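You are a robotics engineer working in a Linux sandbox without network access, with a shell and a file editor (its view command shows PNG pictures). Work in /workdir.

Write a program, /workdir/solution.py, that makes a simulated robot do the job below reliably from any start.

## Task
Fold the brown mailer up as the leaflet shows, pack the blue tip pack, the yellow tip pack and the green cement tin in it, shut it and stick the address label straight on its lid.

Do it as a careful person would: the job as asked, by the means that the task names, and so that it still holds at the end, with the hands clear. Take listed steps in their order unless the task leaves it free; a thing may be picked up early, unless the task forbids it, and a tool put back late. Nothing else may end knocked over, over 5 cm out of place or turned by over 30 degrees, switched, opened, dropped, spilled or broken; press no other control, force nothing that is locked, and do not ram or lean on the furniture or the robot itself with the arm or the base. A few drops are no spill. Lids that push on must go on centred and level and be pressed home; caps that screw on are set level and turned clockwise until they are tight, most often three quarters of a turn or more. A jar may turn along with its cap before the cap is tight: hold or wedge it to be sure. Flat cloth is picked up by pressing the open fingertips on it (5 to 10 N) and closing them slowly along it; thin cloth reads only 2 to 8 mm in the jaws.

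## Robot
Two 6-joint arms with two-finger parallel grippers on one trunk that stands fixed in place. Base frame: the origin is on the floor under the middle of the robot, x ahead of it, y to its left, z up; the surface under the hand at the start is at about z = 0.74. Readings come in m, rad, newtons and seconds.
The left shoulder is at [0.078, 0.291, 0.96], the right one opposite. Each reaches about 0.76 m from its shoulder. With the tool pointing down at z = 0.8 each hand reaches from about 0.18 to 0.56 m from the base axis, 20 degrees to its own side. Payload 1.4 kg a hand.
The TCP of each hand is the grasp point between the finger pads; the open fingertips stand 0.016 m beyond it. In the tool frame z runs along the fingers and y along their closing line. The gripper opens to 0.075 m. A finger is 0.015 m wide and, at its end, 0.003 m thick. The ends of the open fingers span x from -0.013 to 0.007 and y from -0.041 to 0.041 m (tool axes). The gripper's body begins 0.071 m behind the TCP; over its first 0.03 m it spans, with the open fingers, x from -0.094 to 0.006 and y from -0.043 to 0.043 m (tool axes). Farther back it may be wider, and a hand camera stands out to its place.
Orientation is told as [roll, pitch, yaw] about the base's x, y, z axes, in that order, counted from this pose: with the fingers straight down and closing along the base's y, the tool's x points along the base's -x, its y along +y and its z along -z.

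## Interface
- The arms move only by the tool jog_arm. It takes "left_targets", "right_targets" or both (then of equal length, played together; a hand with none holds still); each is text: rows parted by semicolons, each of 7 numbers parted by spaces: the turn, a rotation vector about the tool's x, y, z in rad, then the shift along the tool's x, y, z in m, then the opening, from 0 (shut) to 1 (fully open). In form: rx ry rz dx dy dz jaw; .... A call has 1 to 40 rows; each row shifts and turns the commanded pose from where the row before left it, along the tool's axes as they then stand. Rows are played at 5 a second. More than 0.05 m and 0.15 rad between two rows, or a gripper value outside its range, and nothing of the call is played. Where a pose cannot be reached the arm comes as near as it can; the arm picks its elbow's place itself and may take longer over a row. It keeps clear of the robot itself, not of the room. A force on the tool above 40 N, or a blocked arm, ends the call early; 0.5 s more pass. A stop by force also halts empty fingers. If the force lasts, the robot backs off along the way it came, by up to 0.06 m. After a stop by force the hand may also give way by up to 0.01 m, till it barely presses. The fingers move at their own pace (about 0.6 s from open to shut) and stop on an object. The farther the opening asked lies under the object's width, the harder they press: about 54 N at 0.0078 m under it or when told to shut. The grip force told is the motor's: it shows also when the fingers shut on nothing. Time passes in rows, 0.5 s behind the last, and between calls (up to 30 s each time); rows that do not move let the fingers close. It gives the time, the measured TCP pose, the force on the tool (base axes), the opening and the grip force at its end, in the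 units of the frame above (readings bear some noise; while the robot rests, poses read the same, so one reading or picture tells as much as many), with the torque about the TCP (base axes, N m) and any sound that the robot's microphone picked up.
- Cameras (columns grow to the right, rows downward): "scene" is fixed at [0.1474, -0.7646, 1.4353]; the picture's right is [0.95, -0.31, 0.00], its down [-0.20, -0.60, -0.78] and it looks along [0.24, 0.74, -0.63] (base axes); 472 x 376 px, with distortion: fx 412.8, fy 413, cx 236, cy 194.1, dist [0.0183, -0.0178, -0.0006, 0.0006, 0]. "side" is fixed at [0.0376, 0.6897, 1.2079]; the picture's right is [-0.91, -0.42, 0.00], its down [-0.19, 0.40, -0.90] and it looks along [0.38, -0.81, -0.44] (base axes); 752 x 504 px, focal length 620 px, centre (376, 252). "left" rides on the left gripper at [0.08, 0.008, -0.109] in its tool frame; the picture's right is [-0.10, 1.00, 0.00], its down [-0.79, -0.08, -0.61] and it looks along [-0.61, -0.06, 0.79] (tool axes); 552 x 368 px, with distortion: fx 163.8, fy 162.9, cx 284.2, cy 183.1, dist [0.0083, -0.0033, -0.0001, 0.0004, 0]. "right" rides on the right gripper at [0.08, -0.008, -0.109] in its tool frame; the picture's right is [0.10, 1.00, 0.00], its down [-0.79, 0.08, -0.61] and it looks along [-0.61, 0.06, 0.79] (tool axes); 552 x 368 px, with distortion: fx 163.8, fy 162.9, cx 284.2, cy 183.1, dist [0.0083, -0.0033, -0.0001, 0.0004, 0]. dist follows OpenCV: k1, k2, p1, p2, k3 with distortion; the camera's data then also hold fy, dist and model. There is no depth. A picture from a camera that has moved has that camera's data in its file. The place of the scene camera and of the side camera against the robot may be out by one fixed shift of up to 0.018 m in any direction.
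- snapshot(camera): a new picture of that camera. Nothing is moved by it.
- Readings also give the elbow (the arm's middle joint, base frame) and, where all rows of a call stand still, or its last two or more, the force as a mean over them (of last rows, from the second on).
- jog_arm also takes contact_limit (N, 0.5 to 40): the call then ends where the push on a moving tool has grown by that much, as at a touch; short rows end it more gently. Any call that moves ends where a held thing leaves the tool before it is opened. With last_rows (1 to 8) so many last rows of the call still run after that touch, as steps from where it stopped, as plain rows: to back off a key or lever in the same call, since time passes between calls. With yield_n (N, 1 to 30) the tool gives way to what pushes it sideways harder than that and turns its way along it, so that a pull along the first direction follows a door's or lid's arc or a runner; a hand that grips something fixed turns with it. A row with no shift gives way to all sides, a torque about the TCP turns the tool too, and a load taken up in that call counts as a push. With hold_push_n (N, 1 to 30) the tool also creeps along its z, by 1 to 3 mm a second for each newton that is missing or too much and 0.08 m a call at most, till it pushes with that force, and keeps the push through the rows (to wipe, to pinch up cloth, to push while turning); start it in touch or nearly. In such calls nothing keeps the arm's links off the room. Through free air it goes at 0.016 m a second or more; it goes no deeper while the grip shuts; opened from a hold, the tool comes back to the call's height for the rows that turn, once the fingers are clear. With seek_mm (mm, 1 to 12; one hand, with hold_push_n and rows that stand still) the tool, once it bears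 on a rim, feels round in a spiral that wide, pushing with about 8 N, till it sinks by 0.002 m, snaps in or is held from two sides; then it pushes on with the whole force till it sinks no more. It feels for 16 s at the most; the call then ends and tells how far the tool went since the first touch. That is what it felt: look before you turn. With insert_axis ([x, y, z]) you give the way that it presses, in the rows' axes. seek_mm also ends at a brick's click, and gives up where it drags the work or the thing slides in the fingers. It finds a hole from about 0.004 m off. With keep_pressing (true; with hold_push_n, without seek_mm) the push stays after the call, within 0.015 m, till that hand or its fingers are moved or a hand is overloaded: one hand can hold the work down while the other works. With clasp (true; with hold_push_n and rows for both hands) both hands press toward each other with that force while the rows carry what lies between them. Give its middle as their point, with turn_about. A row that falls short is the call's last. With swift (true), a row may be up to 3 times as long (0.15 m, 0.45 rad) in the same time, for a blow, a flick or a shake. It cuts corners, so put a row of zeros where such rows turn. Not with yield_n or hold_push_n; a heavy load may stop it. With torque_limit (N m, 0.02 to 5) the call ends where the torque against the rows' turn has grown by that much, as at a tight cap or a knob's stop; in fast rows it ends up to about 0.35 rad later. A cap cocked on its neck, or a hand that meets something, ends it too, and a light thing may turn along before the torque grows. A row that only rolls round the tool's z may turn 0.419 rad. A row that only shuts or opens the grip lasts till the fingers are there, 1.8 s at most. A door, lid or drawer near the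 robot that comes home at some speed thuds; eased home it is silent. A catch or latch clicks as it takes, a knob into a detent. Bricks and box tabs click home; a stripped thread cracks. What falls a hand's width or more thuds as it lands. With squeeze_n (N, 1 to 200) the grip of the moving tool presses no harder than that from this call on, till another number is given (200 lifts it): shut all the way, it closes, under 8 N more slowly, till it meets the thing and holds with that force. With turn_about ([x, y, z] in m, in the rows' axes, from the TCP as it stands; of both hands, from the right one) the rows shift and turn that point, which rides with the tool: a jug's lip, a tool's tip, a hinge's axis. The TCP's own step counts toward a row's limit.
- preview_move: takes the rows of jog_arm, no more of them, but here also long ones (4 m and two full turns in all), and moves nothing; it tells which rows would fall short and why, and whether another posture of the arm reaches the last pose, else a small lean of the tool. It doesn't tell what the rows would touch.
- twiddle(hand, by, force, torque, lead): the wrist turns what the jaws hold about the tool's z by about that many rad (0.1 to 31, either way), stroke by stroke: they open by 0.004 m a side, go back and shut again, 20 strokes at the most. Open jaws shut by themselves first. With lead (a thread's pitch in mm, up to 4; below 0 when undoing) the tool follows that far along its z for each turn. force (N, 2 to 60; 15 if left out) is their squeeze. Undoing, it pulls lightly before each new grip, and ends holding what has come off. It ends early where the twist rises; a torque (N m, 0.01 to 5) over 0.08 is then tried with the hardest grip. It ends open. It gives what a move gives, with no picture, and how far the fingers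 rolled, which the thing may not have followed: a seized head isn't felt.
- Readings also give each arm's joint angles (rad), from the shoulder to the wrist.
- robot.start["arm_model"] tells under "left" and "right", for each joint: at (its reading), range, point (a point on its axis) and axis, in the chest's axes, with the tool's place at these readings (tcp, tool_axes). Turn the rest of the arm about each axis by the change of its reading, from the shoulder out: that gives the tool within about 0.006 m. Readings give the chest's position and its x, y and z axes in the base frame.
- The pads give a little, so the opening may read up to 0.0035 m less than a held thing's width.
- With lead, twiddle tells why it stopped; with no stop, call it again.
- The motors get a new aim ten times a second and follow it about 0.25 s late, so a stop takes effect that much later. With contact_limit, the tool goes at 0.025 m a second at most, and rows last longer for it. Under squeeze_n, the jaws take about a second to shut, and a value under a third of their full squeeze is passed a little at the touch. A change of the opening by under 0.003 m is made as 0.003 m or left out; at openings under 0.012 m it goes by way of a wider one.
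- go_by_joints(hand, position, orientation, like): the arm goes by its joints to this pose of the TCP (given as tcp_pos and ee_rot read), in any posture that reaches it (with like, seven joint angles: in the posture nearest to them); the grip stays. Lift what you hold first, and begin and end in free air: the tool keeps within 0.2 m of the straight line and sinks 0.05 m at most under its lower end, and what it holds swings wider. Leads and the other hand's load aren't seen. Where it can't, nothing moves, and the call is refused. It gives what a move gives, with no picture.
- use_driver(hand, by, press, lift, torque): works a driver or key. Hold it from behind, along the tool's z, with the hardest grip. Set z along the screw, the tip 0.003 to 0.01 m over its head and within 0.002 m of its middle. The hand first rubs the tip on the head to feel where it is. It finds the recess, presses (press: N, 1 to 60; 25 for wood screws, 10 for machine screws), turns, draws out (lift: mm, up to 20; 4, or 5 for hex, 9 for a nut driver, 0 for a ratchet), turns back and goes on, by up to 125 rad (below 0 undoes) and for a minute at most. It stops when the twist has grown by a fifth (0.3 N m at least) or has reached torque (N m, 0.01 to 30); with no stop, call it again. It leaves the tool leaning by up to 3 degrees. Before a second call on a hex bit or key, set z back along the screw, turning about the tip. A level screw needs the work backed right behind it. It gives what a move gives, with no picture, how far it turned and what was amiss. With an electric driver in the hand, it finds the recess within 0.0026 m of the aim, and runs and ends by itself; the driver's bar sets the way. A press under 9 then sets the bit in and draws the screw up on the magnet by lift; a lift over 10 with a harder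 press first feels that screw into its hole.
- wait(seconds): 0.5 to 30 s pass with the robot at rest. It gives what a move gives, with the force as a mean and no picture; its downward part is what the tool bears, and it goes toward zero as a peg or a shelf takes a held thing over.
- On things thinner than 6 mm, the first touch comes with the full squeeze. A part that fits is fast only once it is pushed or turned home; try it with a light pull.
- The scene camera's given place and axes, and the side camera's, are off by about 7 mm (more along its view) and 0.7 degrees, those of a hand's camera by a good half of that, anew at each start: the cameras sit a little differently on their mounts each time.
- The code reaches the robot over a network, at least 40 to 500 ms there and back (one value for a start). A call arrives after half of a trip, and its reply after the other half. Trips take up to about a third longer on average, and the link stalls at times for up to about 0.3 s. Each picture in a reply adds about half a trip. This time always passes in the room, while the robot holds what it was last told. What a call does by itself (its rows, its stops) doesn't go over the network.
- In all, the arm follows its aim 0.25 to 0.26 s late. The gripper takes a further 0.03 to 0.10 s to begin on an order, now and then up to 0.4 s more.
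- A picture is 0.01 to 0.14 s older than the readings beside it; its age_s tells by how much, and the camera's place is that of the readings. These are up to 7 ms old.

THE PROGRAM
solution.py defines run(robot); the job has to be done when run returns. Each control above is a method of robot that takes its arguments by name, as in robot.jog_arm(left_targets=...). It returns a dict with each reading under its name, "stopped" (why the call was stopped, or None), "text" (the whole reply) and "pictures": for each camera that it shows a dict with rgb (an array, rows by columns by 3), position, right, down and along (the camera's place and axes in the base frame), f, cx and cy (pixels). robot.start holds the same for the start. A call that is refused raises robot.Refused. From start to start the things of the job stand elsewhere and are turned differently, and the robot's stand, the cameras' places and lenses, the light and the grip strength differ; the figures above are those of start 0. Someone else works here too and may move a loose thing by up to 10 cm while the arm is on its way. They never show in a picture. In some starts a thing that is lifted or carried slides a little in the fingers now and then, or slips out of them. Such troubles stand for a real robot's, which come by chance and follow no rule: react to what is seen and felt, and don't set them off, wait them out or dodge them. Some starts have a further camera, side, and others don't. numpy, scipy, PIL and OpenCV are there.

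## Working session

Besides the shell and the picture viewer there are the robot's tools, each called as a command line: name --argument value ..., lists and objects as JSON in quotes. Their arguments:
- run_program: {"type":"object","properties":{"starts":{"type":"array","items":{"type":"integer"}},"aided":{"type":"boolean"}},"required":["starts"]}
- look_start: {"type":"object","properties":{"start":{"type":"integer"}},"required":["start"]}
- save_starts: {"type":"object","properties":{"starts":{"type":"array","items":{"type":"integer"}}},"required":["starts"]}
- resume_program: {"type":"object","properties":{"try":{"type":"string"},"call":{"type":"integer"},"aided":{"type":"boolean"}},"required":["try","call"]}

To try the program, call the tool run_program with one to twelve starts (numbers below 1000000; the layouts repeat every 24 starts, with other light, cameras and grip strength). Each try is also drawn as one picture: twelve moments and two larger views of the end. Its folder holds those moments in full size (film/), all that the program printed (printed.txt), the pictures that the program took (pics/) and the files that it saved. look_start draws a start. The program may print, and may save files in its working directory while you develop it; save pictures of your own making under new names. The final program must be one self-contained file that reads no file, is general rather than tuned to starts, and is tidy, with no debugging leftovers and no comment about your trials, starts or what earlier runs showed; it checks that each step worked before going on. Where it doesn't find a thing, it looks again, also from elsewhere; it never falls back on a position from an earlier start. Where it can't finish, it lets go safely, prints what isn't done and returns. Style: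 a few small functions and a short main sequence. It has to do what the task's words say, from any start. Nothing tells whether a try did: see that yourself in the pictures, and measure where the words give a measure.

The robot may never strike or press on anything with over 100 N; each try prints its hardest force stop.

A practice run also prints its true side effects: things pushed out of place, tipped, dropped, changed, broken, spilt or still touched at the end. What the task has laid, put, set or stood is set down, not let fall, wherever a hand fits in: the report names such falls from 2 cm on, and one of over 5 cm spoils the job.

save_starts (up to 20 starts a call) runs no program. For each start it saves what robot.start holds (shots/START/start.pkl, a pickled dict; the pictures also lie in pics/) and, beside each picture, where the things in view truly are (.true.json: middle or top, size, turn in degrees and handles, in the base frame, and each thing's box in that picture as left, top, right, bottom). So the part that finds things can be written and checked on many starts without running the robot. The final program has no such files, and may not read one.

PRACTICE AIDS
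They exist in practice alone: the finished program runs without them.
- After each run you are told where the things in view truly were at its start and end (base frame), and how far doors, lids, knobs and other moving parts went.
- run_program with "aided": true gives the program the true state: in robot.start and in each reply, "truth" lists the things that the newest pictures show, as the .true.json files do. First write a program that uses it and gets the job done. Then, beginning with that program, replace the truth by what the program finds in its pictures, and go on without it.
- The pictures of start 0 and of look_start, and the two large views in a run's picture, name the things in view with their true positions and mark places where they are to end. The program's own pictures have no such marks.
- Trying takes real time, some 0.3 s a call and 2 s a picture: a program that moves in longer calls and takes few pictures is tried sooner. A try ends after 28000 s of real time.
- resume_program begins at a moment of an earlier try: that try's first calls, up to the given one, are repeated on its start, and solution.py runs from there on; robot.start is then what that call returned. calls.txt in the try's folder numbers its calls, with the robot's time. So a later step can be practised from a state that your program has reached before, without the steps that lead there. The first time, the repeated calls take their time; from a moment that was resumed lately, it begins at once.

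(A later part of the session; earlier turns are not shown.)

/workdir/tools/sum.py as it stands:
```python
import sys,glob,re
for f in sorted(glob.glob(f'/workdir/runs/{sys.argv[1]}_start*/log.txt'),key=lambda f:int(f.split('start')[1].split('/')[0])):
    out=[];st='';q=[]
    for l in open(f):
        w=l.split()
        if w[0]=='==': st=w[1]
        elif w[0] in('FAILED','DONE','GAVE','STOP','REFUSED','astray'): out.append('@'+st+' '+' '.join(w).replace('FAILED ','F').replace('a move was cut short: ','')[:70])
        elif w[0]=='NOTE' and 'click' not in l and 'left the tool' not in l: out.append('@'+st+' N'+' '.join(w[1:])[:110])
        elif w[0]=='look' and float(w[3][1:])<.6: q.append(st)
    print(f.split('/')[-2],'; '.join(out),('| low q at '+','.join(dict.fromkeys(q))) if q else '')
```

run_program --starts '[48,49,50,51,52,53]' --aided true

```text
start 48: the program ran to its end; ended at 1408 s after 864 calls; force stops 0; side effects: none; picture: runs/118_start48/film.png
truly, at the start (base frame, m): brown mailer middle [0.39, -0.083, 0.741], turned -34.0 degrees; blue tip pack middle [0.248, 0.186, 0.749], turned -69.0 degrees; brown mailer inside top [0.392, -0.08, 0.743], turned -34.0 degrees; yellow tip pack middle [0.379, 0.224, 0.749], turned 100.0 degrees; green cement tin middle [0.645, 0.208, 0.748], turned 44.0 degrees; address label middle [0.302, -0.386, 0.815], turned -101.0 degrees; brown mailer front wall middle [0.338, -0.16, 0.741], turned to 0.0 degrees (shut 90.0, open 0.0); brown mailer left front ear middle [0.239, -0.092, 0.741], turned to -0.0 degrees (shut 90.0, open 0.0); brown mailer left outer wall middle [0.278, -0.008, 0.741], turned to -0.0 degrees (shut 90.0, open 0.0); brown mailer left wall top middle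 [0.245, 0.014, 0.741], turned to 0.0 degrees (shut 90.0, open 0.0); brown mailer back wall middle [0.442, -0.006, 0.741], turned to -0.0 degrees (shut 90.0, open 0.0); brown mailer right front ear middle [0.439, -0.226, 0.741], turned to -0.0 degrees (shut 90.0, open 0.0); brown mailer left back ear middle [0.342, 0.06, 0.741], turned to 0.0 degrees (shut 90.0, open 0.0); brown mailer left inner wall middle [0.213, 0.036, 0.741], turned to 0.0 degrees (shut 90.0, open 0.0); brown mailer right outer wall middle [0.502, -0.159, 0.741], turned to -0.0 degrees (shut 90.0, open 0.0); brown mailer right back ear middle [0.541, -0.074, 0.741], turned to 0.0 degrees (shut 90.0, open 0.0)
truly, at the end (base frame, m): address label middle [0.302, -0.386, 0.815], turned -101.0 degrees; label feeder middle [0.328, -0.391, 0.777], turned -101.0 degrees; white dye bottle middle [0.285, -0.63, 0.782], turned -90.0 degrees; brown mailer left wall top middle [0.415, 0.095, 0.815], turned to 89.3 degrees (shut 90.0, open 0.0); dauber brush middle [0.395, -0.63, 0.778], turned 90.0 degrees; brown mailer left outer wall middle [0.415, 0.098, 0.778], turned to 89.6 degrees (shut 90.0, open 0.0); brown mailer left lid wing middle [0.416, 0.086, 0.785], turned to 91.7 degrees (shut 90.0, open 0.0); brown mailer left inner wall middle [0.415, 0.091, 0.779], turned to 90.1 degrees (shut 90.0, open 0.0); brown mailer right wall top middle [0.407, -0.095, 0.814], turned to 90.5 degrees (shut 90.0, open 0.0); brown mailer right outer wall middle [0.407, -0.098, 0.778], turned to 89.6 degrees (shut 90.0, open 0.0); brown mailer right inner wall middle [0.407, -0.091, 0.779], turned to 88.9 degrees (shut 90.0, open 0.0); brown polish tin middle [0.285, -0.72, 0.757], turned 90.0 degrees; brown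 mailer lid middle [0.411, 0.0, 0.812], turned to 91.1 degrees (shut 90.0, open 0.0); brown mailer front wall middle [0.354, 0.002, 0.778], turned to 89.3 degrees (shut 90.0, open 0.0); black polish lid middle [0.395, -0.72, 0.747], turned 90.0 degrees; brown mailer back wall middle [0.467, -0.002, 0.778], turned to 91.0 degrees (shut 90.0, open 0.0)
truly, parts that move: brown mailer front wall turns from 90 (shut) to 0 (open) degrees: 0 at the start, 0 to 140 on the way, 89.3 at the end; brown mailer left front ear turns from 90 (shut) to 0 (open) degrees: -0 at the start, -8.5 to 156.2 on the way, 89.5 at the end; brown mailer left outer wall turns from 90 (shut) to 0 (open) degrees: -0 at the start, -0 to 90.5 on the way, 89.6 at the end; brown mailer left wall top turns from 90 (shut) to 0 (open) degrees: 0 at the start, -3.5 to 94.2 on the way, 89.3 at the end; brown mailer back wall turns from 90 (shut) to 0 (open) degrees: -0 at the start, -0 to 91.1 on the way, 91 at the end; brown mailer right front ear turns from 90 (shut) to 0 (open) degrees: -0 at the start, -9.6 to 157.1 on the way, 89.5 at the end; brown mailer left back ear turns from 90 (shut) to 0 (open) degrees: 0 at the start, 0 to 172 on the way, 89.5 at the end; brown mailer left inner wall turns from 90 (shut) to 0 (open) degrees: 0 at the start, 0 to 138.9 on the way, 90.1 at the end
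Trying again, as the mailer has moved.
Trying again, as the blue tip pack is not in the mailer.
Trying again, as the blue tip pack is not to be seen.
Trying again, as the mailer has moved.
Trying again, as the green cement tin is not in the mailer.
Trying again, as the address label has moved.
Trying again, as the address label has moved.
Trying again, as the address label has moved.
FAILED at stage 20 the address label has moved

start 49: the program ran to its end; ended at 920 s after 615 calls; force stops 0; side effects: parcel flap is still touched; picture: runs/118_start49/film.png
truly, at the start (base frame, m): brown mailer middle [0.319, -0.118, 0.741], turned -102.0 degrees; blue tip pack middle [0.465, 0.061, 0.749], turned -6.0 degrees; brown mailer inside top [0.323, -0.119, 0.743], turned -102.0 degrees; yellow tip pack middle [0.243, 0.206, 0.749], turned -55.0 degrees; green cement tin middle [0.582, 0.113, 0.748], turned 31.0 degrees; address label middle [0.361, -0.481, 0.815], turned -68.0 degrees; brown mailer left inner wall middle [0.363, 0.091, 0.741], turned to 0.0 degrees (shut 90.0, open 0.0); brown mailer left wall top middle [0.355, 0.053, 0.741], turned to 0.0 degrees (shut 90.0, open 0.0); brown mailer left outer wall middle [0.347, 0.014, 0.741], turned to -0.0 degrees (shut 90.0, open 0.0); brown mailer right back ear middle [0.384, -0.255, 0.741], turned to 0.0 degrees (shut 90.0, open 0.0); brown mailer right outer wall middle [0.291, -0.25, 0.741], turned to -0.0 degrees (shut 90.0, open 0.0); brown mailer back wall middle [0.41, -0.137, 0.741], turned to -0.0 degrees (shut 90.0, open 0.0); brown mailer left front ear middle [0.254, 0.018, 0.741], turned to -0.0 degrees (shut 90.0, open 0.0); brown mailer right wall top middle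 [0.283, -0.289, 0.741], turned to 0.0 degrees (shut 90.0, open 0.0); brown mailer left back ear middle [0.433, -0.019, 0.741], turned to 0.0 degrees (shut 90.0, open 0.0); brown mailer right front ear middle [0.205, -0.217, 0.741], turned to -0.0 degrees (shut 90.0, open 0.0)
truly, at the end (base frame, m): brown mailer middle [0.39, -0.014, 0.742], turned -88.0 degrees; blue tip pack middle [0.391, -0.047, 0.752], turned 2.0 degrees; brown mailer inside top [0.394, -0.014, 0.743], turned -88.0 degrees; yellow tip pack middle [0.388, 0.022, 0.752], turned 2.0 degrees; green cement tin middle [0.389, -0.013, 0.77], turned 31.0 degrees; address label middle [0.361, -0.481, 0.815], turned -68.0 degrees; brown mailer right lid wing middle [0.421, -0.101, 0.868], turned to 88.2 degrees (shut 90.0, open 0.0); brown mailer tuck flap middle [0.41, -0.014, 0.927], turned to 82.8 degrees (shut 90.0, open 0.0); brown mailer lid middle [0.445, -0.012, 0.869], turned to 2.0 degrees (shut 90.0, open 0.0); brown mailer right wall top middle [0.394, -0.109, 0.814], turned to 91.8 degrees (shut 90.0, open 0.0); brown mailer right inner wall middle [0.393, -0.106, 0.778], turned to 87.6 degrees (shut 90.0, open 0.0); brown mailer right outer wall middle [0.394, -0.113, 0.778], turned to 89.6 degrees (shut 90.0, open 0.0); brown mailer right front ear middle [0.362, -0.111, 0.777], turned to 89.5 degrees (shut 90.0, open 0.0); brown mailer back wall middle [0.447, -0.012, 0.778], turned to 90.0 degrees (shut 90.0, open 0.0); brown mailer left lid wing middle [0.414, 0.075, 0.868], turned to 86.7 degrees (shut 90.0, open 0.0); brown mailer front wall middle [0.333, -0.016, 0.778], turned to 89.5 degrees (shut 90.0, open 0.0)
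truly, parts that move: brown mailer left inner wall turns from 90 (shut) to 0 (open) degrees: 0 at the start, 0 to 137.8 on the way, 87.1 at the end; brown mailer left wall top turns from 90 (shut) to 0 (open) degrees: 0 at the start, -1.4 to 94.7 on the way, 92.3 at the end; brown mailer left outer wall turns from 90 (shut) to 0 (open) degrees: -0 at the start, -0 to 90.5 on the way, 89.6 at the end; brown mailer right back ear turns from 90 (shut) to 0 (open) degrees: 0 at the start, 0 to 172 on the way, 89.5 at the end; brown mailer right outer wall turns from 90 (shut) to 0 (open) degrees: -0 at the start, -0 to 90.4 on the way, 89.6 at the end; brown mailer back wall turns from 90 (shut) to 0 (open) degrees: -0 at the start, -0 to 90.5 on the way, 90 at the end; brown mailer left front ear turns from 90 (shut) to 0 (open) degrees: -0 at the start, -5.1 to 156.9 on the way, 89.5 at the end; brown mailer right wall top turns from 90 (shut) to 0 (open) degrees: 0 at the start, -2 to 94.9 on the way, 91.8 at the end
Trying again, as the yellow tip pack has moved.
Trying again, as the right hand cannot reach.
Trying again, as the right hand cannot reach.
Trying again, as the right hand cannot reach.
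FAILED at stage 18 the right hand cannot reach

start 50: the program ran to its end; ended at 1139 s after 688 calls; force stops 0; side effects: none; picture: runs/118_start50/film.png
truly, at the start (base frame, m): brown mailer middle [0.364, -0.092, 0.741], turned -98.0 degrees; blue tip pack middle [0.382, 0.241, 0.749], turned 2.0 degrees; brown mailer inside top [0.368, -0.093, 0.743], turned -98.0 degrees; yellow tip pack middle [0.493, 0.205, 0.749], turned 78.0 degrees; green cement tin middle [0.645, 0.051, 0.748], turned 116.0 degrees; address label middle [0.513, -0.36, 0.815], turned -84.0 degrees; brown mailer right outer wall middle [0.344, -0.226, 0.741], turned to -0.0 degrees (shut 90.0, open 0.0); brown mailer left front ear middle [0.291, 0.04, 0.741], turned to -0.0 degrees (shut 90.0, open 0.0); brown mailer left wall top middle [0.39, 0.081, 0.741], turned to 0.0 degrees (shut 90.0, open 0.0); brown mailer left inner wall middle [0.395, 0.12, 0.741], turned to 0.0 degrees (shut 90.0, open 0.0); brown mailer right wall top middle [0.338, -0.265, 0.741], turned to 0.0 degrees (shut 90.0, open 0.0); brown mailer left outer wall middle [0.384, 0.041, 0.741], turned to -0.0 degrees (shut 90.0, open 0.0); brown mailer right front ear middle [0.256, -0.198, 0.741], turned to -0.0 degrees (shut 90.0, open 0.0); brown mailer right back ear middle [0.437, -0.225, 0.741], turned to 0.0 degrees (shut 90.0, open 0.0); brown mailer right inner wall middle [0.332, -0.304, 0.741], turned to 0.0 degrees (shut 90.0, open 0.0); brown mailer front wall middle [0.272, -0.079, 0.741], turned to -0.0 degrees (shut 90.0, open 0.0)
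truly, at the end (base frame, m): address label middle [0.287, -0.237, 0.74], turned -96.0 degrees; brown mailer right wall top middle [0.411, -0.099, 0.814], turned to 91.6 degrees (shut 90.0, open 0.0); brown mailer right outer wall middle [0.411, -0.102, 0.778], turned to 89.6 degrees (shut 90.0, open 0.0); brown mailer right lid wing middle [0.411, -0.09, 0.789], turned to 90.4 degrees (shut 90.0, open 0.0); brown mailer tuck flap middle [0.356, -0.004, 0.785], turned to 92.4 degrees (shut 90.0, open 0.0); brown mailer front wall middle [0.353, -0.004, 0.778], turned to 89.4 degrees (shut 90.0, open 0.0); brown mailer lid middle [0.411, -0.004, 0.816], turned to 87.2 degrees (shut 90.0, open 0.0); brown mailer left wall top middle [0.409, 0.092, 0.814], turned to 91.8 degrees (shut 90.0, open 0.0); brown mailer back wall middle [0.466, -0.003, 0.778], turned to 90.9 degrees (shut 90.0, open 0.0); brown mailer left outer wall middle [0.409, 0.095, 0.778], turned to 89.6 degrees (shut 90.0, open 0.0); brown mailer left lid wing middle [0.41, 0.084, 0.789], turned to 89.1 degrees (shut 90.0, open 0.0); label feeder middle [0.539, -0.357, 0.777], turned -84.0 degrees
truly, parts that move: brown mailer right outer wall turns from 90 (shut) to 0 (open) degrees: -0 at the start, -0 to 90.4 on the way, 89.6 at the end; brown mailer left front ear turns from 90 (shut) to 0 (open) degrees: -0 at the start, -6.9 to 156 on the way, 89.5 at the end; brown mailer left wall top turns from 90 (shut) to 0 (open) degrees: 0 at the start, 0 to 94.9 on the way, 91.8 at the end; brown mailer left inner wall turns from 90 (shut) to 0 (open) degrees: 0 at the start, 0 to 134.6 on the way, 87.6 at the end; brown mailer right wall top turns from 90 (shut) to 0 (open) degrees: 0 at the start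, -1.9 to 94.9 on the way, 91.6 at the end; brown mailer left outer wall turns from 90 (shut) to 0 (open) degrees: -0 at the start, -0 to 90.4 on the way, 89.6 at the end; brown mailer right front ear turns from 90 (shut) to 0 (open) degrees: -0 at the start, -8.2 to 156.3 on the way, 89.5 at the end; brown mailer right back ear turns from 90 (shut) to 0 (open) degrees: 0 at the start, 0 to 172 on the way, 89.5 at the end
Trying again, as the blue tip pack is not in the mailer.
Trying again, as the blue tip pack is not to be seen.
Trying again, as the label is not in the hand.
Trying again, as the address label has moved.
Trying again, as the address label has moved.
FAILED at stage 20 the address label has moved

start 51: the program ran to its end; ended at 710 s after 458 calls; force stops 1, the hardest at 48 N; side effects: parcel left side is still touched; parcel left inner is still touched; parcel left roll is still touched; picture: runs/118_start51/film.png
truly, at the start (base frame, m): brown mailer middle [0.407, -0.13, 0.741], turned -81.0 degrees; blue tip pack middle [0.632, 0.129, 0.749], turned 15.0 degrees; brown mailer inside top [0.411, -0.129, 0.743], turned -81.0 degrees; yellow tip pack middle [0.52, 0.126, 0.749], turned -113.0 degrees; green cement tin middle [0.325, 0.174, 0.748], turned 109.0 degrees; address label middle [0.447, -0.474, 0.815], turned -85.0 degrees; brown mailer right front ear middle [0.336, -0.263, 0.741], turned to -0.0 degrees (shut 90.0, open 0.0); brown mailer front wall middle [0.315, -0.145, 0.741], turned to -0.0 degrees (shut 90.0, open 0.0); brown mailer right outer wall middle [0.428, -0.263, 0.741], turned to -0.0 degrees (shut 90.0, open 0.0); brown mailer right wall top middle [0.435, -0.302, 0.741], turned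 to 0.0 degrees (shut 90.0, open 0.0); brown mailer right inner wall middle [0.441, -0.341, 0.741], turned to 0.0 degrees (shut 90.0, open 0.0); brown mailer right back ear middle [0.516, -0.234, 0.741], turned to 0.0 degrees (shut 90.0, open 0.0); brown mailer left front ear middle [0.297, -0.026, 0.741], turned to -0.0 degrees (shut 90.0, open 0.0); brown mailer back wall middle [0.499, -0.115, 0.741], turned to -0.0 degrees (shut 90.0, open 0.0); brown mailer left outer wall middle [0.385, 0.004, 0.741], turned to -0.0 degrees (shut 90.0, open 0.0); label feeder middle [0.473, -0.472, 0.777], turned -85.0 degrees
truly, at the end (base frame, m): brown mailer middle [0.406, -0.065, 0.741], turned -87.0 degrees; blue tip pack middle [0.632, 0.129, 0.749], turned 15.0 degrees; yellow tip pack middle [0.52, 0.126, 0.749], turned -113.0 degrees; green cement tin middle [0.325, 0.174, 0.748], turned 109.0 degrees; address label middle [0.447, -0.474, 0.815], turned -85.0 degrees; brown mailer left outer wall middle [0.4, 0.033, 0.778], turned to 90.2 degrees (shut 90.0, open 0.0); brown mailer left inner wall middle [0.401, 0.026, 0.778], turned to 89.6 degrees (shut 90.0, open 0.0); brown mailer left back ear middle [0.433, 0.031, 0.777], turned to 89.8 degrees (shut 90.0, open 0.0); brown mailer left front ear middle [0.368, 0.028, 0.777], turned to 89.8 degrees (shut 90.0, open 0.0); brown mailer left wall top middle [0.4, 0.029, 0.814], turned to 90.8 degrees (shut 90.0, open 0.0); brown mailer right inner wall middle [0.413, -0.189, 0.811], turned to 78.8 degrees (shut 90.0, open 0.0); brown mailer right wall top middle [0.415, -0.22, 0.792], turned to 34.8 degrees (shut 90.0, open 0.0); brown mailer right lid wing middle [0.472, -0.176, 0.869], turned to 0.9 degrees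 (shut 90.0, open 0.0); brown mailer right outer wall middle [0.413, -0.192, 0.765], turned to 40.1 degrees (shut 90.0, open 0.0); brown mailer right front ear middle [0.38, -0.165, 0.777], turned to 84.0 degrees (shut 90.0, open 0.0); brown mailer right back ear middle [0.444, -0.159, 0.777], turned to 88.1 degrees (shut 90.0, open 0.0)
truly, parts that move: brown mailer right front ear turns from 90 (shut) to 0 (open) degrees: -0 at the start, -10 to 156.7 on the way, 84 at the end; brown mailer front wall turns from 90 (shut) to 0 (open) degrees: -0 at the start, -0 to 139.7 on the way, 88.4 at the end; brown mailer right outer wall turns from 90 (shut) to 0 (open) degrees: -0 at the start, -0 to 90.4 on the way, 40.1 at the end; brown mailer right wall top turns from 90 (shut) to 0 (open) degrees: 0 at the start, -0.8 to 67.1 on the way, 34.8 at the end; brown mailer right inner wall turns from 90 (shut) to 0 (open) degrees: 0 at the start, 0 to 135.9 on the way, 78.8 at the end; brown mailer right back ear turns from 90 (shut) to 0 (open) degrees: 0 at the start, 0 to 172 on the way, 88.1 at the end; brown mailer left front ear turns from 90 (shut) to 0 (open) degrees: -0 at the start, -8.6 to 157.1 on the way, 89.8 at the end; brown mailer back wall turns from 90 (shut) to 0 (open) degrees: -0 at the start, -0.1 to 88.3 on the way, 88.3 at the end
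Trying again, as a move was cut short: stopped in row 4 (right hand): the force on the tool passed its limit at 48 N (the readings are from after the stop); the commanded pose is now the measured one.
Trying again, as the card is jammed.
Trying again, as the card is jammed.
FAILED at stage 13 the card is jammed

start 52: the program ran to its end; ended at 1347 s after 671 calls; force stops 0; side effects: none; picture: runs/118_start52/film.png
truly, at the start (base frame, m): brown mailer middle [0.399, 0.005, 0.741], turned -79.0 degrees; blue tip pack middle [0.419, 0.318, 0.749], turned -8.0 degrees; brown mailer inside top [0.403, 0.006, 0.743], turned -79.0 degrees; yellow tip pack middle [0.644, 0.246, 0.749], turned -16.0 degrees; green cement tin middle [0.537, 0.261, 0.748], turned 4.0 degrees; address label middle [0.339, -0.369, 0.815], turned -90.0 degrees; brown mailer right front ear middle [0.333, -0.131, 0.741], turned to -0.0 degrees (shut 90.0, open 0.0); brown mailer front wall middle [0.308, -0.013, 0.741], turned to -0.0 degrees (shut 90.0, open 0.0); brown mailer right outer wall middle [0.426, -0.127, 0.741], turned to -0.0 degrees (shut 90.0, open 0.0); brown mailer right wall top middle [0.434, -0.167, 0.741], turned to 0.0 degrees (shut 90.0, open 0.0); brown mailer right inner wall middle [0.442, -0.205, 0.741], turned to 0.0 degrees (shut 90.0, open 0.0); brown mailer right back ear middle [0.513, -0.095, 0.741], turned to 0.0 degrees (shut 90.0, open 0.0); brown mailer left front ear middle [0.286, 0.105, 0.741], turned to -0.0 degrees (shut 90.0, open 0.0); brown mailer back wall middle [0.491, 0.023, 0.741], turned to -0.0 degrees (shut 90.0, open 0.0); label feeder middle [0.365, -0.369, 0.777], turned -90.0 degrees; brown mailer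 left outer wall middle [0.373, 0.137, 0.741], turned to -0.0 degrees (shut 90.0, open 0.0)
truly, at the end (base frame, m): brown mailer middle [0.405, 0.002, 0.741], turned -90.0 degrees; address label middle [0.339, -0.369, 0.815], turned -90.0 degrees; brown mailer lid middle [0.405, 0.002, 0.812], turned to 91.4 degrees (shut 90.0, open 0.0); brown mailer right wall top middle [0.405, -0.093, 0.814], turned to 91.7 degrees (shut 90.0, open 0.0); brown mailer front wall middle [0.348, 0.002, 0.778], turned to 89.3 degrees (shut 90.0, open 0.0); brown mailer tuck flap middle [0.351, 0.002, 0.777], turned to 88.3 degrees (shut 90.0, open 0.0); brown mailer right lid wing middle [0.407, -0.083, 0.785], turned to 93.9 degrees (shut 90.0, open 0.0); brown mailer left wall top middle [0.405, 0.097, 0.814], turned to 91.1 degrees (shut 90.0, open 0.0); brown mailer right front ear middle [0.373, -0.093, 0.777], turned to 89.5 degrees (shut 90.0, open 0.0); brown mailer right inner wall middle [0.405, -0.089, 0.778], turned to 87.8 degrees (shut 90.0, open 0.0); brown mailer right outer wall middle [0.405, -0.096, 0.778], turned to 89.6 degrees (shut 90.0, open 0.0); brown mailer back wall middle [0.461, 0.002, 0.778], turned to 91.0 degrees (shut 90.0, open 0.0); brown mailer left lid wing middle [0.407, 0.09, 0.785], turned to 89.2 degrees (shut 90.0, open 0.0); brown mailer left front ear middle [0.373, 0.097, 0.777], turned to 89.5 degrees (shut 90.0, open 0.0); brown mailer left inner wall middle [0.405, 0.094, 0.778], turned to 88.3 degrees (shut 90.0, open 0.0); brown mailer left outer wall middle [0.405, 0.101, 0.778], turned to 89.6 degrees (shut 90.0, open 0.0)
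truly, parts that move: brown mailer right front ear turns from 90 (shut) to 0 (open) degrees: -0 at the start, -6.6 to 156.4 on the way, 89.5 at the end; brown mailer front wall turns from 90 (shut) to 0 (open) degrees: -0 at the start, -0 to 138.2 on the way, 89.3 at the end; brown mailer right outer wall turns from 90 (shut) to 0 (open) degrees: -0 at the start, -0 to 90.4 on the way, 89.6 at the end; brown mailer right wall top turns from 90 (shut) to 0 (open) degrees: 0 at the start, -1.5 to 94.9 on the way, 91.7 at the end; brown mailer right inner wall turns from 90 (shut) to 0 (open) degrees: 0 at the start, 0 to 135.9 on the way, 87.8 at the end; brown mailer right back ear turns from 90 (shut) to 0 (open) degrees: 0 at the start, 0 to 172 on the way, 89.5 at the end; brown mailer left front ear turns from 90 (shut) to 0 (open) degrees: -0 at the start, -5.7 to 156.4 on the way, 89.5 at the end; brown mailer back wall turns from 90 (shut) to 0 (open) degrees: -0 at the start, -0 to 91.1 on the way, 91 at the end
Trying again, as the label is not in the hand.
Trying again, as the label is not in the hand.
Trying again, as the label is not in the hand.
FAILED at stage 20 the label is not in the hand

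start 53: the program ran to its end; ended at 1145 s after 806 calls; force stops 0; side effects: parcel label is still touched; picture: runs/118_start53/film.png
truly, at the start (base frame, m): brown mailer middle [0.422, -0.038, 0.741], turned -154.0 degrees; blue tip pack middle [0.289, 0.188, 0.749], turned -139.0 degrees; brown mailer inside top [0.424, -0.041, 0.743], turned -154.0 degrees; yellow tip pack middle [0.422, 0.225, 0.749], turned -107.0 degrees; green cement tin middle [0.513, 0.22, 0.748], turned -75.0 degrees; address label middle [0.27, -0.394, 0.815], turned -78.0 degrees; brown mailer right outer wall middle [0.3, -0.097, 0.741], turned to -0.0 degrees (shut 90.0, open 0.0); brown mailer right wall top middle [0.264, -0.114, 0.741], turned to 0.0 degrees (shut 90.0, open 0.0); brown mailer right back ear middle [0.354, -0.173, 0.741], turned to 0.0 degrees (shut 90.0, open 0.0); brown mailer right inner wall middle [0.229, -0.131, 0.741], turned to 0.0 degrees (shut 90.0, open 0.0); brown mailer right front ear middle [0.274, -0.008, 0.741], turned to -0.0 degrees (shut 90.0, open 0.0); brown mailer right lid wing middle [0.399, -0.253, 0.741], turned to 0.0 degrees (shut 90.0, open 0.0); brown mailer back wall middle [0.462, -0.121, 0.741], turned to -0.0 degrees (shut 90.0, open 0.0); brown mailer lid middle [0.502, -0.204, 0.741], turned to -0.0 degrees (shut 90.0, open 0.0); brown mailer front wall middle [0.381, 0.046, 0.741], turned to 0.0 degrees (shut 90.0, open 0.0); label feeder middle [0.296, -0.389, 0.777], turned -78.0 degrees
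truly, at the end (base frame, m): address label middle [0.27, -0.394, 0.815], turned -78.0 degrees; label feeder middle [0.296, -0.389, 0.777], turned -78.0 degrees; white dye bottle middle [0.285, -0.63, 0.782], turned -90.0 degrees; dauber brush middle [0.395, -0.63, 0.778], turned 90.0 degrees; brown mailer left wall top middle [0.366, 0.07, 0.814], turned to 92.0 degrees (shut 90.0, open 0.0); brown mailer left outer wall middle [0.364, 0.073, 0.778], turned to 89.6 degrees (shut 90.0, open 0.0); brown mailer left lid wing middle [0.373, 0.066, 0.785], turned to 89.2 degrees (shut 90.0, open 0.0); brown mailer left inner wall middle [0.369, 0.068, 0.778], turned to 87.4 degrees (shut 90.0, open 0.0); brown polish tin middle [0.285, -0.72, 0.757], turned 90.0 degrees; brown mailer lid middle [0.43, 0.0, 0.812], turned to 91.3 degrees (shut 90.0, open 0.0); black polish lid middle [0.395, -0.72, 0.747], turned 90.0 degrees; brown mailer back wall middle [0.471, 0.038, 0.778], turned to 91.0 degrees (shut 90.0, open 0.0); brown mailer front wall middle [0.388, -0.038, 0.778], turned to 89.4 degrees (shut 90.0, open 0.0); black polish tin middle [0.285, -0.81, 0.757], turned 90.0 degrees; brown mailer right wall top middle [0.494, -0.07, 0.814], turned to 91.4 degrees (shut 90.0, open 0.0); brown mailer right outer wall middle [0.496, -0.073, 0.778], turned to 89.6 degrees (shut 90.0, open 0.0)
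truly, parts that move: brown mailer right outer wall turns from 90 (shut) to 0 (open) degrees: -0 at the start, -0 to 90.5 on the way, 89.6 at the end; brown mailer right wall top turns from 90 (shut) to 0 (open) degrees: 0 at the start, -3.4 to 94.9 on the way, 91.4 at the end; brown mailer right back ear turns from 90 (shut) to 0 (open) degrees: 0 at the start, 0 to 172 on the way, 89.5 at the end; brown mailer right inner wall turns from 90 (shut) to 0 (open) degrees: 0 at the start, 0 to 139.9 on the way, 88 at the end; brown mailer right front ear turns from 90 (shut) to 0 (open) degrees: -0 at the start, -7 to 156 on the way, 89.5 at the end; brown mailer right lid wing turns from 90 (shut) to 0 (open) degrees: 0 at the start, 0 to 162.5 on the way, 89.2 at the end; brown mailer back wall turns from 90 (shut) to 0 (open) degrees: -0 at the start, -0 to 91.1 on the way, 91 at the end; brown mailer lid turns from 90 (shut) to 0 (open) degrees: -0 at the start, -1.8 to 91.5 on the way, 91.3 at the end
Trying again, as there is no room to grip the blue tip pack.
Trying again, as the blue tip pack is not to be seen.
Trying again, as the blue tip pack is not to be seen.
Trying again, as the blue tip pack is not to be seen.
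Trying again, as the right hand cannot reach.
Trying again, as the label is not in the hand.
Trying again, as the label is not in the hand.
Trying again, as a move was cut short: out of reach.
FAILED at stage 20 a move was cut short: out of reach
```

```bash
cd /workdir; python3 tools/sum.py 118 | cut -c1-700; cat st.sh; ./st.sh 118 48 20 40 | cut -c1-170; ./st.sh 118 52 20 22 | cut -c1-170
```

```text
118_start48 @3 F119 the mailer has moved; @14 F565 the blue tip pack is not in the mailer; @14 F595 the blue tip pack is not to be seen; @15 F641 the mailer has moved; @16 astray 680 l [-198 254 44] d[-2 2 -3] F[0 1 0] w55.2 | [397 3 741] -88; @16 F692 the green cement tin is not in the mailer; @18 astray 770 r [119 -23 192] d[-1 1 -4] F[1 0 -1] w13.9 | [394 -5 742] -; @20 F816 the address label has moved; @20 F832 the address label has moved; @20 F848 the address label has moved; @20 F864 the address label has moved; @20 GAVE UP 
118_start49 @3 astray 54 l [-203 94 65] d[4 -6 2] F[0 0 1] w21.8; @11 astray 317 r [95 79 81] d[0 -4 -1] F[0 -1 2] w30.1; @15 F439 the yellow tip pack has moved; @18 F550 the right hand cannot reach; @18 F572 the right hand cannot reach; @18 astray 583 r [107 29 209] d[0 -1 2] F[-1 3 3] w30.2 | [390 -14 741] -8; @18 F595 the right hand cannot reach; @18 F615 the right hand cannot reach; @18 GAVE UP 
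118_start50 @12 astray 323 l [-98 92 80] d[-2 1 1] F[0 -1 1] w30.0 | [398 -15 741] -90; @15 F459 the blue tip pack is not in the mailer; @15 F484 the blue tip pack is not to be seen; @18 astray 575 l [-102 -23 140] d[1 1 -3] F[-3 -5 3] w30.4 | [392 -15 742]; @20 F639 the label is not in the hand; @20 F656 the address label has moved; @20 F672 the address label has moved; @20 F688 the address label has moved; @20 GAVE UP 
118_start51 @5 astray 119 l [-59 34 50] d[0 -1 -2] F[0 0 1] w30.7; @13 N382 stopped in row 4 (right hand): the force on the tool passed its limit at 48 N (the readings are from after; @13 F385 stopped in row 4 (right hand): the force on the tool passed its l; @13 F409 the card is jammed; @13 F434 the card is jammed; @13 F458 the card is jammed; @13 GAVE UP 
118_start52 @1 astray 29 r [83 71 140] d[1 -1 0] F[0 -1 1] w74.9; @12 astray 307 r [97 60 96] d[4 0 -1] F[0 -1 1] w29.4 | [390 -5 741] -89 t; @18 astray 517 l [-101 -26 141] d[3 -1 -1] F[-2 -3 1] w30.1 | [386 -6 742]; @20 F581 the label is not in the hand; @20 F611 the label is not in the hand; @20 F641 the label is not in the hand; @20 F671 the label is not in the hand; @20 GAVE UP 
118_start53 @3 astray 88 l [-133 0 49] d[2 0 1] F[0 -1 1] w30.4; @12 astray 341 l [-97 90 79] d[0 -1 1] F[-1 -1 1] w29.9 | [401 -16 742] -9; @16 F483 there is no room to grip the blue tip pack; @16 astray 485 l [-309 -105 236] d[-1 4 6] F[0 1 -5] w30.9 | [399 -13 741]; @16 F504 the blue tip pack is not to be seen; @16 F522 the blue tip pack is not to be seen; @16 F540 the blue tip pack is not to be seen; @16 N541 left hand out of reach, approached as far as the arm can: row 3 (row 3: the arm would meet the robot's bod; @18 F637 the right hand cannot reach; @18 astray 639 r [74 -21 192] d[-3 5 -5] F[5 -8 2] w25.2 | [394 -15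 741] -; @20 F736 the label is not in the hand; @20 F766 the label is 
#!/bin/bash
# st.sh run start stage [lines] : log of one stage
awk -v s=$3 '/^==/{on=($2==s)} on' /workdir/runs/$1_start$2/log.txt | head -n ${4:-40} | cut -c1-190
== 20 stick_label call 808 t 1343.6
  found al 0.86 [304 -388] -101 err [0 1] 0.4
  pair 9 9 0.20 [83 15 187 111] 0.20 [83 15 187 111] [99]
  lift 1 70
  found al 0.60 [311 -120] -143 err [7 269] -41.4
  FAILED 816 the address label has moved
  look 822 lrsS q0.98 n603 [414 -2] -92.7  
  look 826 lrsS q0.96 n603 [414 -2] -92.7  
  found al 0.86 [304 -386] -101 err [0 2] 0.1
  pair 9 9 0.20 [83 15 186 111] 0.20 [83 15 186 111] [99]
  lift 1 70
  found al 0.60 [312 -120] -136 err [8 269] -34.6
  FAILED 832 the address label has moved
  look 838 lrsS q0.98 n602 [414 -2] -92.7  
  look 842 lrsS q0.98 n602 [414 -2] -92.7  
  found al 0.86 [303 -387] -101 err [-1 1] 0.5
  pair 9 9 0.20 [83 15 187 111] 0.20 [83 15 187 111] [99]
  lift 1 70
  found al 0.60 [313 -118] -134 err [9 271] -32.6
  FAILED 848 the address label has moved
  look 854 lrsS q0.98 n602 [414 -2] -92.7  
  look 858 lrsS q0.97 n602 [414 -2] -92.7  
  found al 0.86 [303 -387] -100 err [-1 2] 0.7
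  pair 9 9 0.20 [83 15 187 111] 0.20 [83 15 187 111] [99]
  lift 1 70
  found al 0.61 [318 -119] -138 err [14 269] -37.3
  FAILED 864 the address label has moved
GAVE UP
== 20 stick_label call 560 t 1143.3
  found al 0.78 [343 -372] -89 err [-3 0] 0.8
  pair 8 8 0.22 [81 42 184 99] 0.22 [81 42 184 99] [99]
  lift 1 65
  found al 0.64 [345 -374] -91 err [-1 -1] -0.6
  look 575 lsS q0.95 n456 [413 -1] -90.2  
  pair 3 50 0.69 [9 30 9 212] 0.20 [94 217 5 131] [16]
  travel r 0.1 q [186 -2] [17 -2] [17 253]
  look 577 r q0.94 n87 [414 -2] -90.4 err[1 -1] -0.3 
  pair 28 0 0.24 [225 208 123 176] 0.77 [93 99 17 253] [32]
  slip [ -6.88   0.31 -25.76  19.59] 159.15738
  FAILED 581 the label is not in the hand
  look 588 lrsS q0.97 n726 [413 0] -90.3 err[1 1] -0.3 
  look 592 lrsS q0.97 n726 [414 0] -90.4 err[1 1] -0.3 
  found al 0.79 [345 -372] -88 err [-1 1] 1.5
  pair 8 8 0.22 [81 43 185 99] 0.22 [81 43 185 99] [99]
  lift 1 65
  found al 0.64 [347 -373] -91 err [0 -1] -0.6
  look 605 lsS q0.95 n454 [413 -1] -90.2  
  pair 3 48 0.70 [9 31 9 212] 0.20 [94 218 5 131] [16]
  travel r 0.1 q [186 -2] [17 -2] [17 253]
  look 607 r q0.95 n102 [414 -3] -90.4 err[2 -1] -0.3 
```

```bash
cd /workdir && cat src/e_watch.py; sed -n '/^class Block/,$p' src/d_see.py
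```

```text
# ---------------------------------------------------------------- keeping track

SLOTS = {'left': slice(0, 18), 'right': slice(18, 36), 'scene': slice(36, 42), 'side': slice(42, 48)}
POSE, BENDS = slice(48, 51), slice(51, 67)
ARM_DOUBT = np.r_[rad([.35, .35, .4, 2.5, 1.3, 1.2]), .01, .003, .003, rad([.1, .3, .1]), [.004] * 3, rad([.3] * 3)]
ARM_BIAS = np.eye(18)[10] * rad(-.85)
CAMERA_DOUBT = np.r_[[.015] * 3, rad([.8] * 3)]


def placed(x, y, yaw):
    return turn(Z, yaw), np.array([x, y, TABLE])


def separation(a, b):
    return norm((a - b) * [1, 1, rad(.17)], axis=-1)


class Watcher(Mover):
    """Keeps one estimate, with its covariance, of the errors of arms and cameras and of the mailer's place and creases."""

    def __init__(self, robot):
        super().__init__(robot)
        self.state, self.things, self.locked, self.depth = np.zeros(BENDS.stop), {}, {}, .69
        self.arms = {hand: Arm(robot.start['arm_model'][hand], np.array(robot.start['chest position']), self.state[SLOTS[hand]])
                     for hand in HANDS}
        self.fixed = [name for name in ('scene', 'side') if name in robot.start['pictures']]
        self.forget()
        self.resume(*HANDS)

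    def forget(self):
        """Sets the estimate back to a flat blank somewhere in front of the robot."""
        self.angles = dict.fromkeys(CREASES, 0.)
        self.state[:] = np.r_[ARM_BIAS, ARM_BIAS, np.zeros(12), .4, 0, -90, np.zeros(len(CREASES))]
        self.cov = np.diag(np.r_[ARM_DOUBT, ARM_DOUBT, CAMERA_DOUBT, CAMERA_DOUBT, .02, .02, 4, np.ones(len(CREASES))] ** 2)

    @property
    def pose(self):
        return placed(*self.state[POSE])

    def blocks(self):
        """What the hands must keep off: the things found, and all that stands behind the work and beyond the feeder."""
        if LABEL not in self.things:
            return {'unknown': Block(np.array([.6, 0, TABLE]), 0, (.9, 2, .17))}
        label = self.things[LABEL]
        return {**self.things, 'feeder': feeder_under(label), 'leaflet': Block(np.array([self.depth + .2, -.4, TABLE]), 0, (.4, 1.3, .7)),
                'tools': Block(np.array([.6, label.centre[1] - .55, TABLE]), 0, (.9, .8, .18))}

    def view(self, name):
        """A new picture of a camera."""
        picture, rider = self.robot.snapshot(camera=name)['pictures'][name], ()
        if name in HANDS:
            force, spot = self.pose[0] @ self.felt(name).force, self.goal[name].spot
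            rider = self.arms[name], self.joints(name), self.arms[name].effort(self.joints(name), force, spot) * self.goal[name].force.any()
        view = View(name, picture, self.state[SLOTS[name]], *rider)
        view.mask(*map(np.concatenate, zip(*(self.arms[h].balls(self.joints(h), self.width(h)) for h in HANDS))))
        return view

    def rows(self, view, solid):
        """The rim points of a view, and how they move across the rim with the state and with the camera's jitter."""
        panels, points, out = view.rim(solid)
        pixels, normals, pulls = view.across(points, out)
        by_state, by_jitter = np.zeros((len(points), len(self.state))), -np.c_[pulls, np.cross(points - view.position, pulls)]
        by_state[:, SLOTS[view.name]] = by_jitter @ view.errors
        by_state[:, POSE] = np.c_[pulls[:, :2], rad(np.cross(points - self.pose[1], pulls)[:, 2])]
        by_state[:, BENDS] = solid.leverage(panels, points, pulls)
        return pixels, normals, norm(pulls, axis=1), by_state, by_jitter

    def refine(self, views, reaches=(2, 1, .5, .2, 0)):
        """Draws the estimate to the card's edges in the pictures. Gives the share of the edges that it has met."""
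        self.state[BENDS] = [self.angles[name] for name in CREASES]
        prior, n = self.state.copy(), len(self.state)
        information = block_diag(np.linalg.inv(self.cov), *(np.diag(view.wobble ** -2) for view in views))
        for view in views:
            view.errors = view.sensitivity()
        for reach in reaches:
            solid, parts = Solid(self.pose, self.angles), []
            for k, view in enumerate(views):
                pixels, normals, zoom, by_state, by_jitter = self.rows(view, solid)
                if len(pixels):
                    noise = np.hypot(.35, .0005 * zoom)
                    window = np.clip(reach * np.sqrt(dot(by_state @ self.cov, by_state)), 1.5 + 2 * noise, 30)
                    parts.append((np.c_[by_state, np.kron(np.eye(len(views))[k], by_jitter)], view.card_edges(pixels, normals, window),
                                  np.minimum(zoom / 1000, 1) / 3 / np.maximum(noise, window / 8) ** 2, np.maximum(noise, window / 4), noise))
            if not parts:
                return 0
            J, gaps, weights, scales, noise = map(np.concatenate, zip(*parts))
            met = np.isfinite(gaps)
            step, known, left = robust_fit(J[met], gaps[met], weights[met], scales[met], information,
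                                           np.r_[prior - self.state, -np.ravel([view.jitter for view in views])])
            self.state += step[:n]
            self.angles.update(zip(CREASES, self.state[BENDS]))
            for view, change in zip(views, step[n:].reshape(-1, 6)):
                view.jitter += change
                view.locate()
        self.cov = np.linalg.inv(known)[:n, :n]
        self.trace('count', len(gaps))
        return (abs(left) < 2.5 * noise[met]).sum() / max(len(gaps), 30)

    def unsettle(self, shift, spin, **bends):
        """Forgets the creases' old doubts, and allows for a slide of the mailer."""
        self.cov[BENDS], self.cov[:, BENDS] = 0, 0
        self.angles.update(self.locked)
        bends.update(dict.fromkeys(self.locked, .3))
        self.cov[BENDS, BENDS] = np.diag([bends.get(name, np.clip(abs(self.angles[name]) / 4, .7, 2.5)) ** 2 for name in CREASES])
        self.cov[POSE, POSE] += np.diag([shift, shift, spin]) ** 2

    def overlap(self, views, place=None, **angles):
        solid = Solid(self.pose if place is None else placed(*place), {**self.angles, **angles})
        return sum(view.overlap(solid) for view in views)

    def sight_fingers(self, views):
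        """Places a hand's camera against its own open fingers, as these pictures show them."""
        view = views[0]
        tcp, T = view.arm.true(view.q)[:2]
        H = np.zeros((3, len(self.state)))
        H[:, SLOTS[view.name]][:, 12:] = -np.c_[np.eye(3), np.cross(np.eye(3), (tcp - view.position) @ T).T]
        gain = self.cov @ H.T @ np.linalg.inv(H @ self.cov @ H.T + np.eye(3) * .0006 ** 2)
        self.state += gain @ np.median([view.finger_shift() for view in views], 0)
        self.cov -= gain @ H @ self.cov
        for view in views:
            view.locate()

    def scan(self, views, spans):
        """Sets each of some creases to the angle within its span that suits the pictures best."""
        for name, span in spans.items():
            marks, expected = steps(*span, 5), self.angles[name]
            scores = [self.overlap(views, **{name: a}) - 2 * np.sqrt(abs(a - expected)) for a in (expected, *marks)]
            self.angles[name] = (expected, *marks)[np.argmax(scores)]

    def search(self, views, spins=(-20, 0, 20)):
        """Finds the mailer anew, around the place where it was thought to be."""
        seeds = self.state[POSE] + list(product((-.07, 0, .07), (-.07, 0, .07), spins))
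        seeds = sorted(seeds, key=partial(self.overlap, views))[-3:]
        place = max((climb(partial(self.overlap, views), seed, [.03, .03, 10], 4) for seed in seeds), key=lambda found: found[1])[0]
        self.state[POSE] = place
        self.unsettle(.006, 2)

    def look(self, *names, spans=None):
        """Brings the estimate up to date with new pictures; if they do not fit, with all fixed cameras and then by a search.
        Gives how far the mailer was from its expected place."""
        prior, found = deepcopy((self.state, self.cov, self.angles)), []
        for effort in range(3):
            self.state[:], self.cov, self.angles = deepcopy(prior)
            if effort < 2:
                views = [self.view(name) for name in dict.fromkeys([*names, *self.fixed * effort])]
            else:
                self.search(views)
            self.scan(views, spans or {})
            self.unsettle(.004, 1.5, **dict.fromkeys(spans or {}, 5))
            found.append((self.refine(views), deepcopy((self.state, self.cov, self.angles))))
            if found[-1][0] > .65:
                break
        met, estimate = max(found, key=lambda fit: fit[0])
        self.state[:], self.cov, self.angles = estimate if met > .4 else prior
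        if met < .7:
            self.state[:POSE.start], self.cov = prior[0][:POSE.start], prior[1]
        self.trace('look', views, met)
        if met <= .4:
            raise Failed('the mailer is not to be made out')
        return separation(self.state[POSE], prior[0][POSE])

    def spot(self, name, views):
        """A thing's rough place, from the pictures laid out on a level plane through it; None if it does not show."""
        thing, cell = Block(Z * (TABLE + (FEEDER[2] if name == LABEL else SIZES[name][2] * .7)), 0, (*SIZES[name][:2], 1)), .003
        xs, ys = np.arange(.1, .9, cell), np.arange(*(-.65, -.05) if name == LABEL else (-.25, .6), cell)
        ground = xs[:, None, None] * U + ys[:, None] * V + thing.centre
        layers = np.array([sample(view.strength(name), view.project(ground)) for view in views])
        seen = np.isfinite(layers).sum(0)
        plan = np.nansum(layers, 0) / np.maximum(seen, 1)
        plan = np.where(seen > 0, plan, np.median(plan[seen > 0]) if seen.any() else 0).astype(np.float32)
        patch = np.arange(-35, 36)[:, None, None] * cell * U + np.arange(-35, 36)[:, None] * cell * V + thing.centre
        found = []
        for yaw in range(-140, -39, 5) if name == LABEL else [0] if name == TIN else range(0, 180, 10):
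            gap = thing._replace(yaw=yaw).gaps(patch)
            rim, rest = abs(gap + .002) < .005, ((gap > .012) & (gap < .022)) | ((gap < -.014) & (name != TIN))
            if name == LABEL:
                rim, rest = gap < 0, (gap > .003) & (feeder_under(thing._replace(yaw=yaw)).gaps(patch - Z * .03) < 0)
            scores = cv2.filter2D(plan, -1, (rim / rim.sum() - rest / rest.sum()).astype(np.float32))
            i, j = np.unravel_index(scores.argmax(), scores.shape)
            found.append((scores[i, j], xs[i], ys[j], yaw))
        score, *place = max(found)
        self.trace('spot', name, score)
        return place if score > (.35 if name == LABEL else .15) else None

    def find(self, name, views, near=None):
        """Finds a thing in the pictures; a view from near by has the last word on its place."""
        place = self.spot(name, views)
        if place is None:
            raise Failed(f'the {name} is not to be seen')
        thing = Block(Z * (TABLE + (FEEDER[2] if name == LABEL else SIZES[name][2] / 2)), 0, SIZES[name])
        for width, chosen in (.005, views), (.0025, views), (.0015, [near] if near else views):
            place = matched(name, chosen, lambda p: thing.moved(*p).corners(), place, [1, 1, 1000 * (name != TIN)], width)[0]
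        self.things[name] = thing.moved(*place)
        self.trace('found', name)
```

```bash
cd /workdir && cat tools/vw.py | head -20; ls runs/118_start48/views | tail -62 | head -12 | tr '\n' ' '; python3 tools/vw.py 2 600 118:48:815,816 118:52:566,567
```

```text
import sys,pickle,cv2,numpy as np,glob
# vw.py cols size RUN:START:call[,call..] ... -> v/m.png (fixed cameras are cropped about the mailer)
cols,S=int(sys.argv[1]),int(sys.argv[2]); ims=[]
for a in sys.argv[3:]:
    run,st,calls=a.split(':')
    for c in calls.split(','):
        cam,r,d=pickle.load(open(f'/workdir/runs/{run}_start{st}/views/{int(c):03d}.pkl','rb')); p=r['pictures'][cam]; im=cv2.imdecode(p['rgb'],1)[...,::-1].copy()
        if cam in('scene','side'):
            q=np.array([*d['state'][48:50],.81])-p['position']; z=q@p['along']; k=int(.21*p['f']/z)
            im=cv2.getRectSubPix(im,(2*k,int(1.6*k)),(int(p['cx']+p['f']*(q@p['right'])/z),int(p['cy']+p['f']*(q@p['down'])/z)))
        else: im=im[:,46:506]
        im=cv2.resize(im,(S,S*4//5),interpolation=cv2.INTER_CUBIC); cv2.putText(im,f'{st}:{c} {cam}',(3,12),0,.4,(0,0,255)); ims.append(im)
ims+=[ims[0]*0]*(-len(ims)%cols)
cv2.imwrite('/workdir/v/m.png',np.vstack([np.hstack(ims[i:i+cols]) for i in range(0,len(ims),cols)]))
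771.pkl 776.pkl 778.pkl 780.pkl 782.pkl 784.pkl 787.pkl 789.pkl 790.pkl 791.pkl 793.pkl 794.pkl Traceback (most recent call last):
  File "/workdir/tools/vw.py", line 7, in <module>
    cam,r,d=pickle.load(open(f'/workdir/runs/{run}_start{st}/views/{int(c):03d}.pkl','rb')); p=r['pictures'][cam]; im=cv2.imdecode(p['rgb'],1)[...,::-1].copy()
                        ~~~~^^^^^^^^^^^^^^^^^^^^^^^^^^^^^^^^^^^^^^^^^^^^^^^^^^^^^^^^^^^^^^
FileNotFoundError: [Errno 2] No such file or directory: '/workdir/runs/118_start52/views/566.pkl'
```

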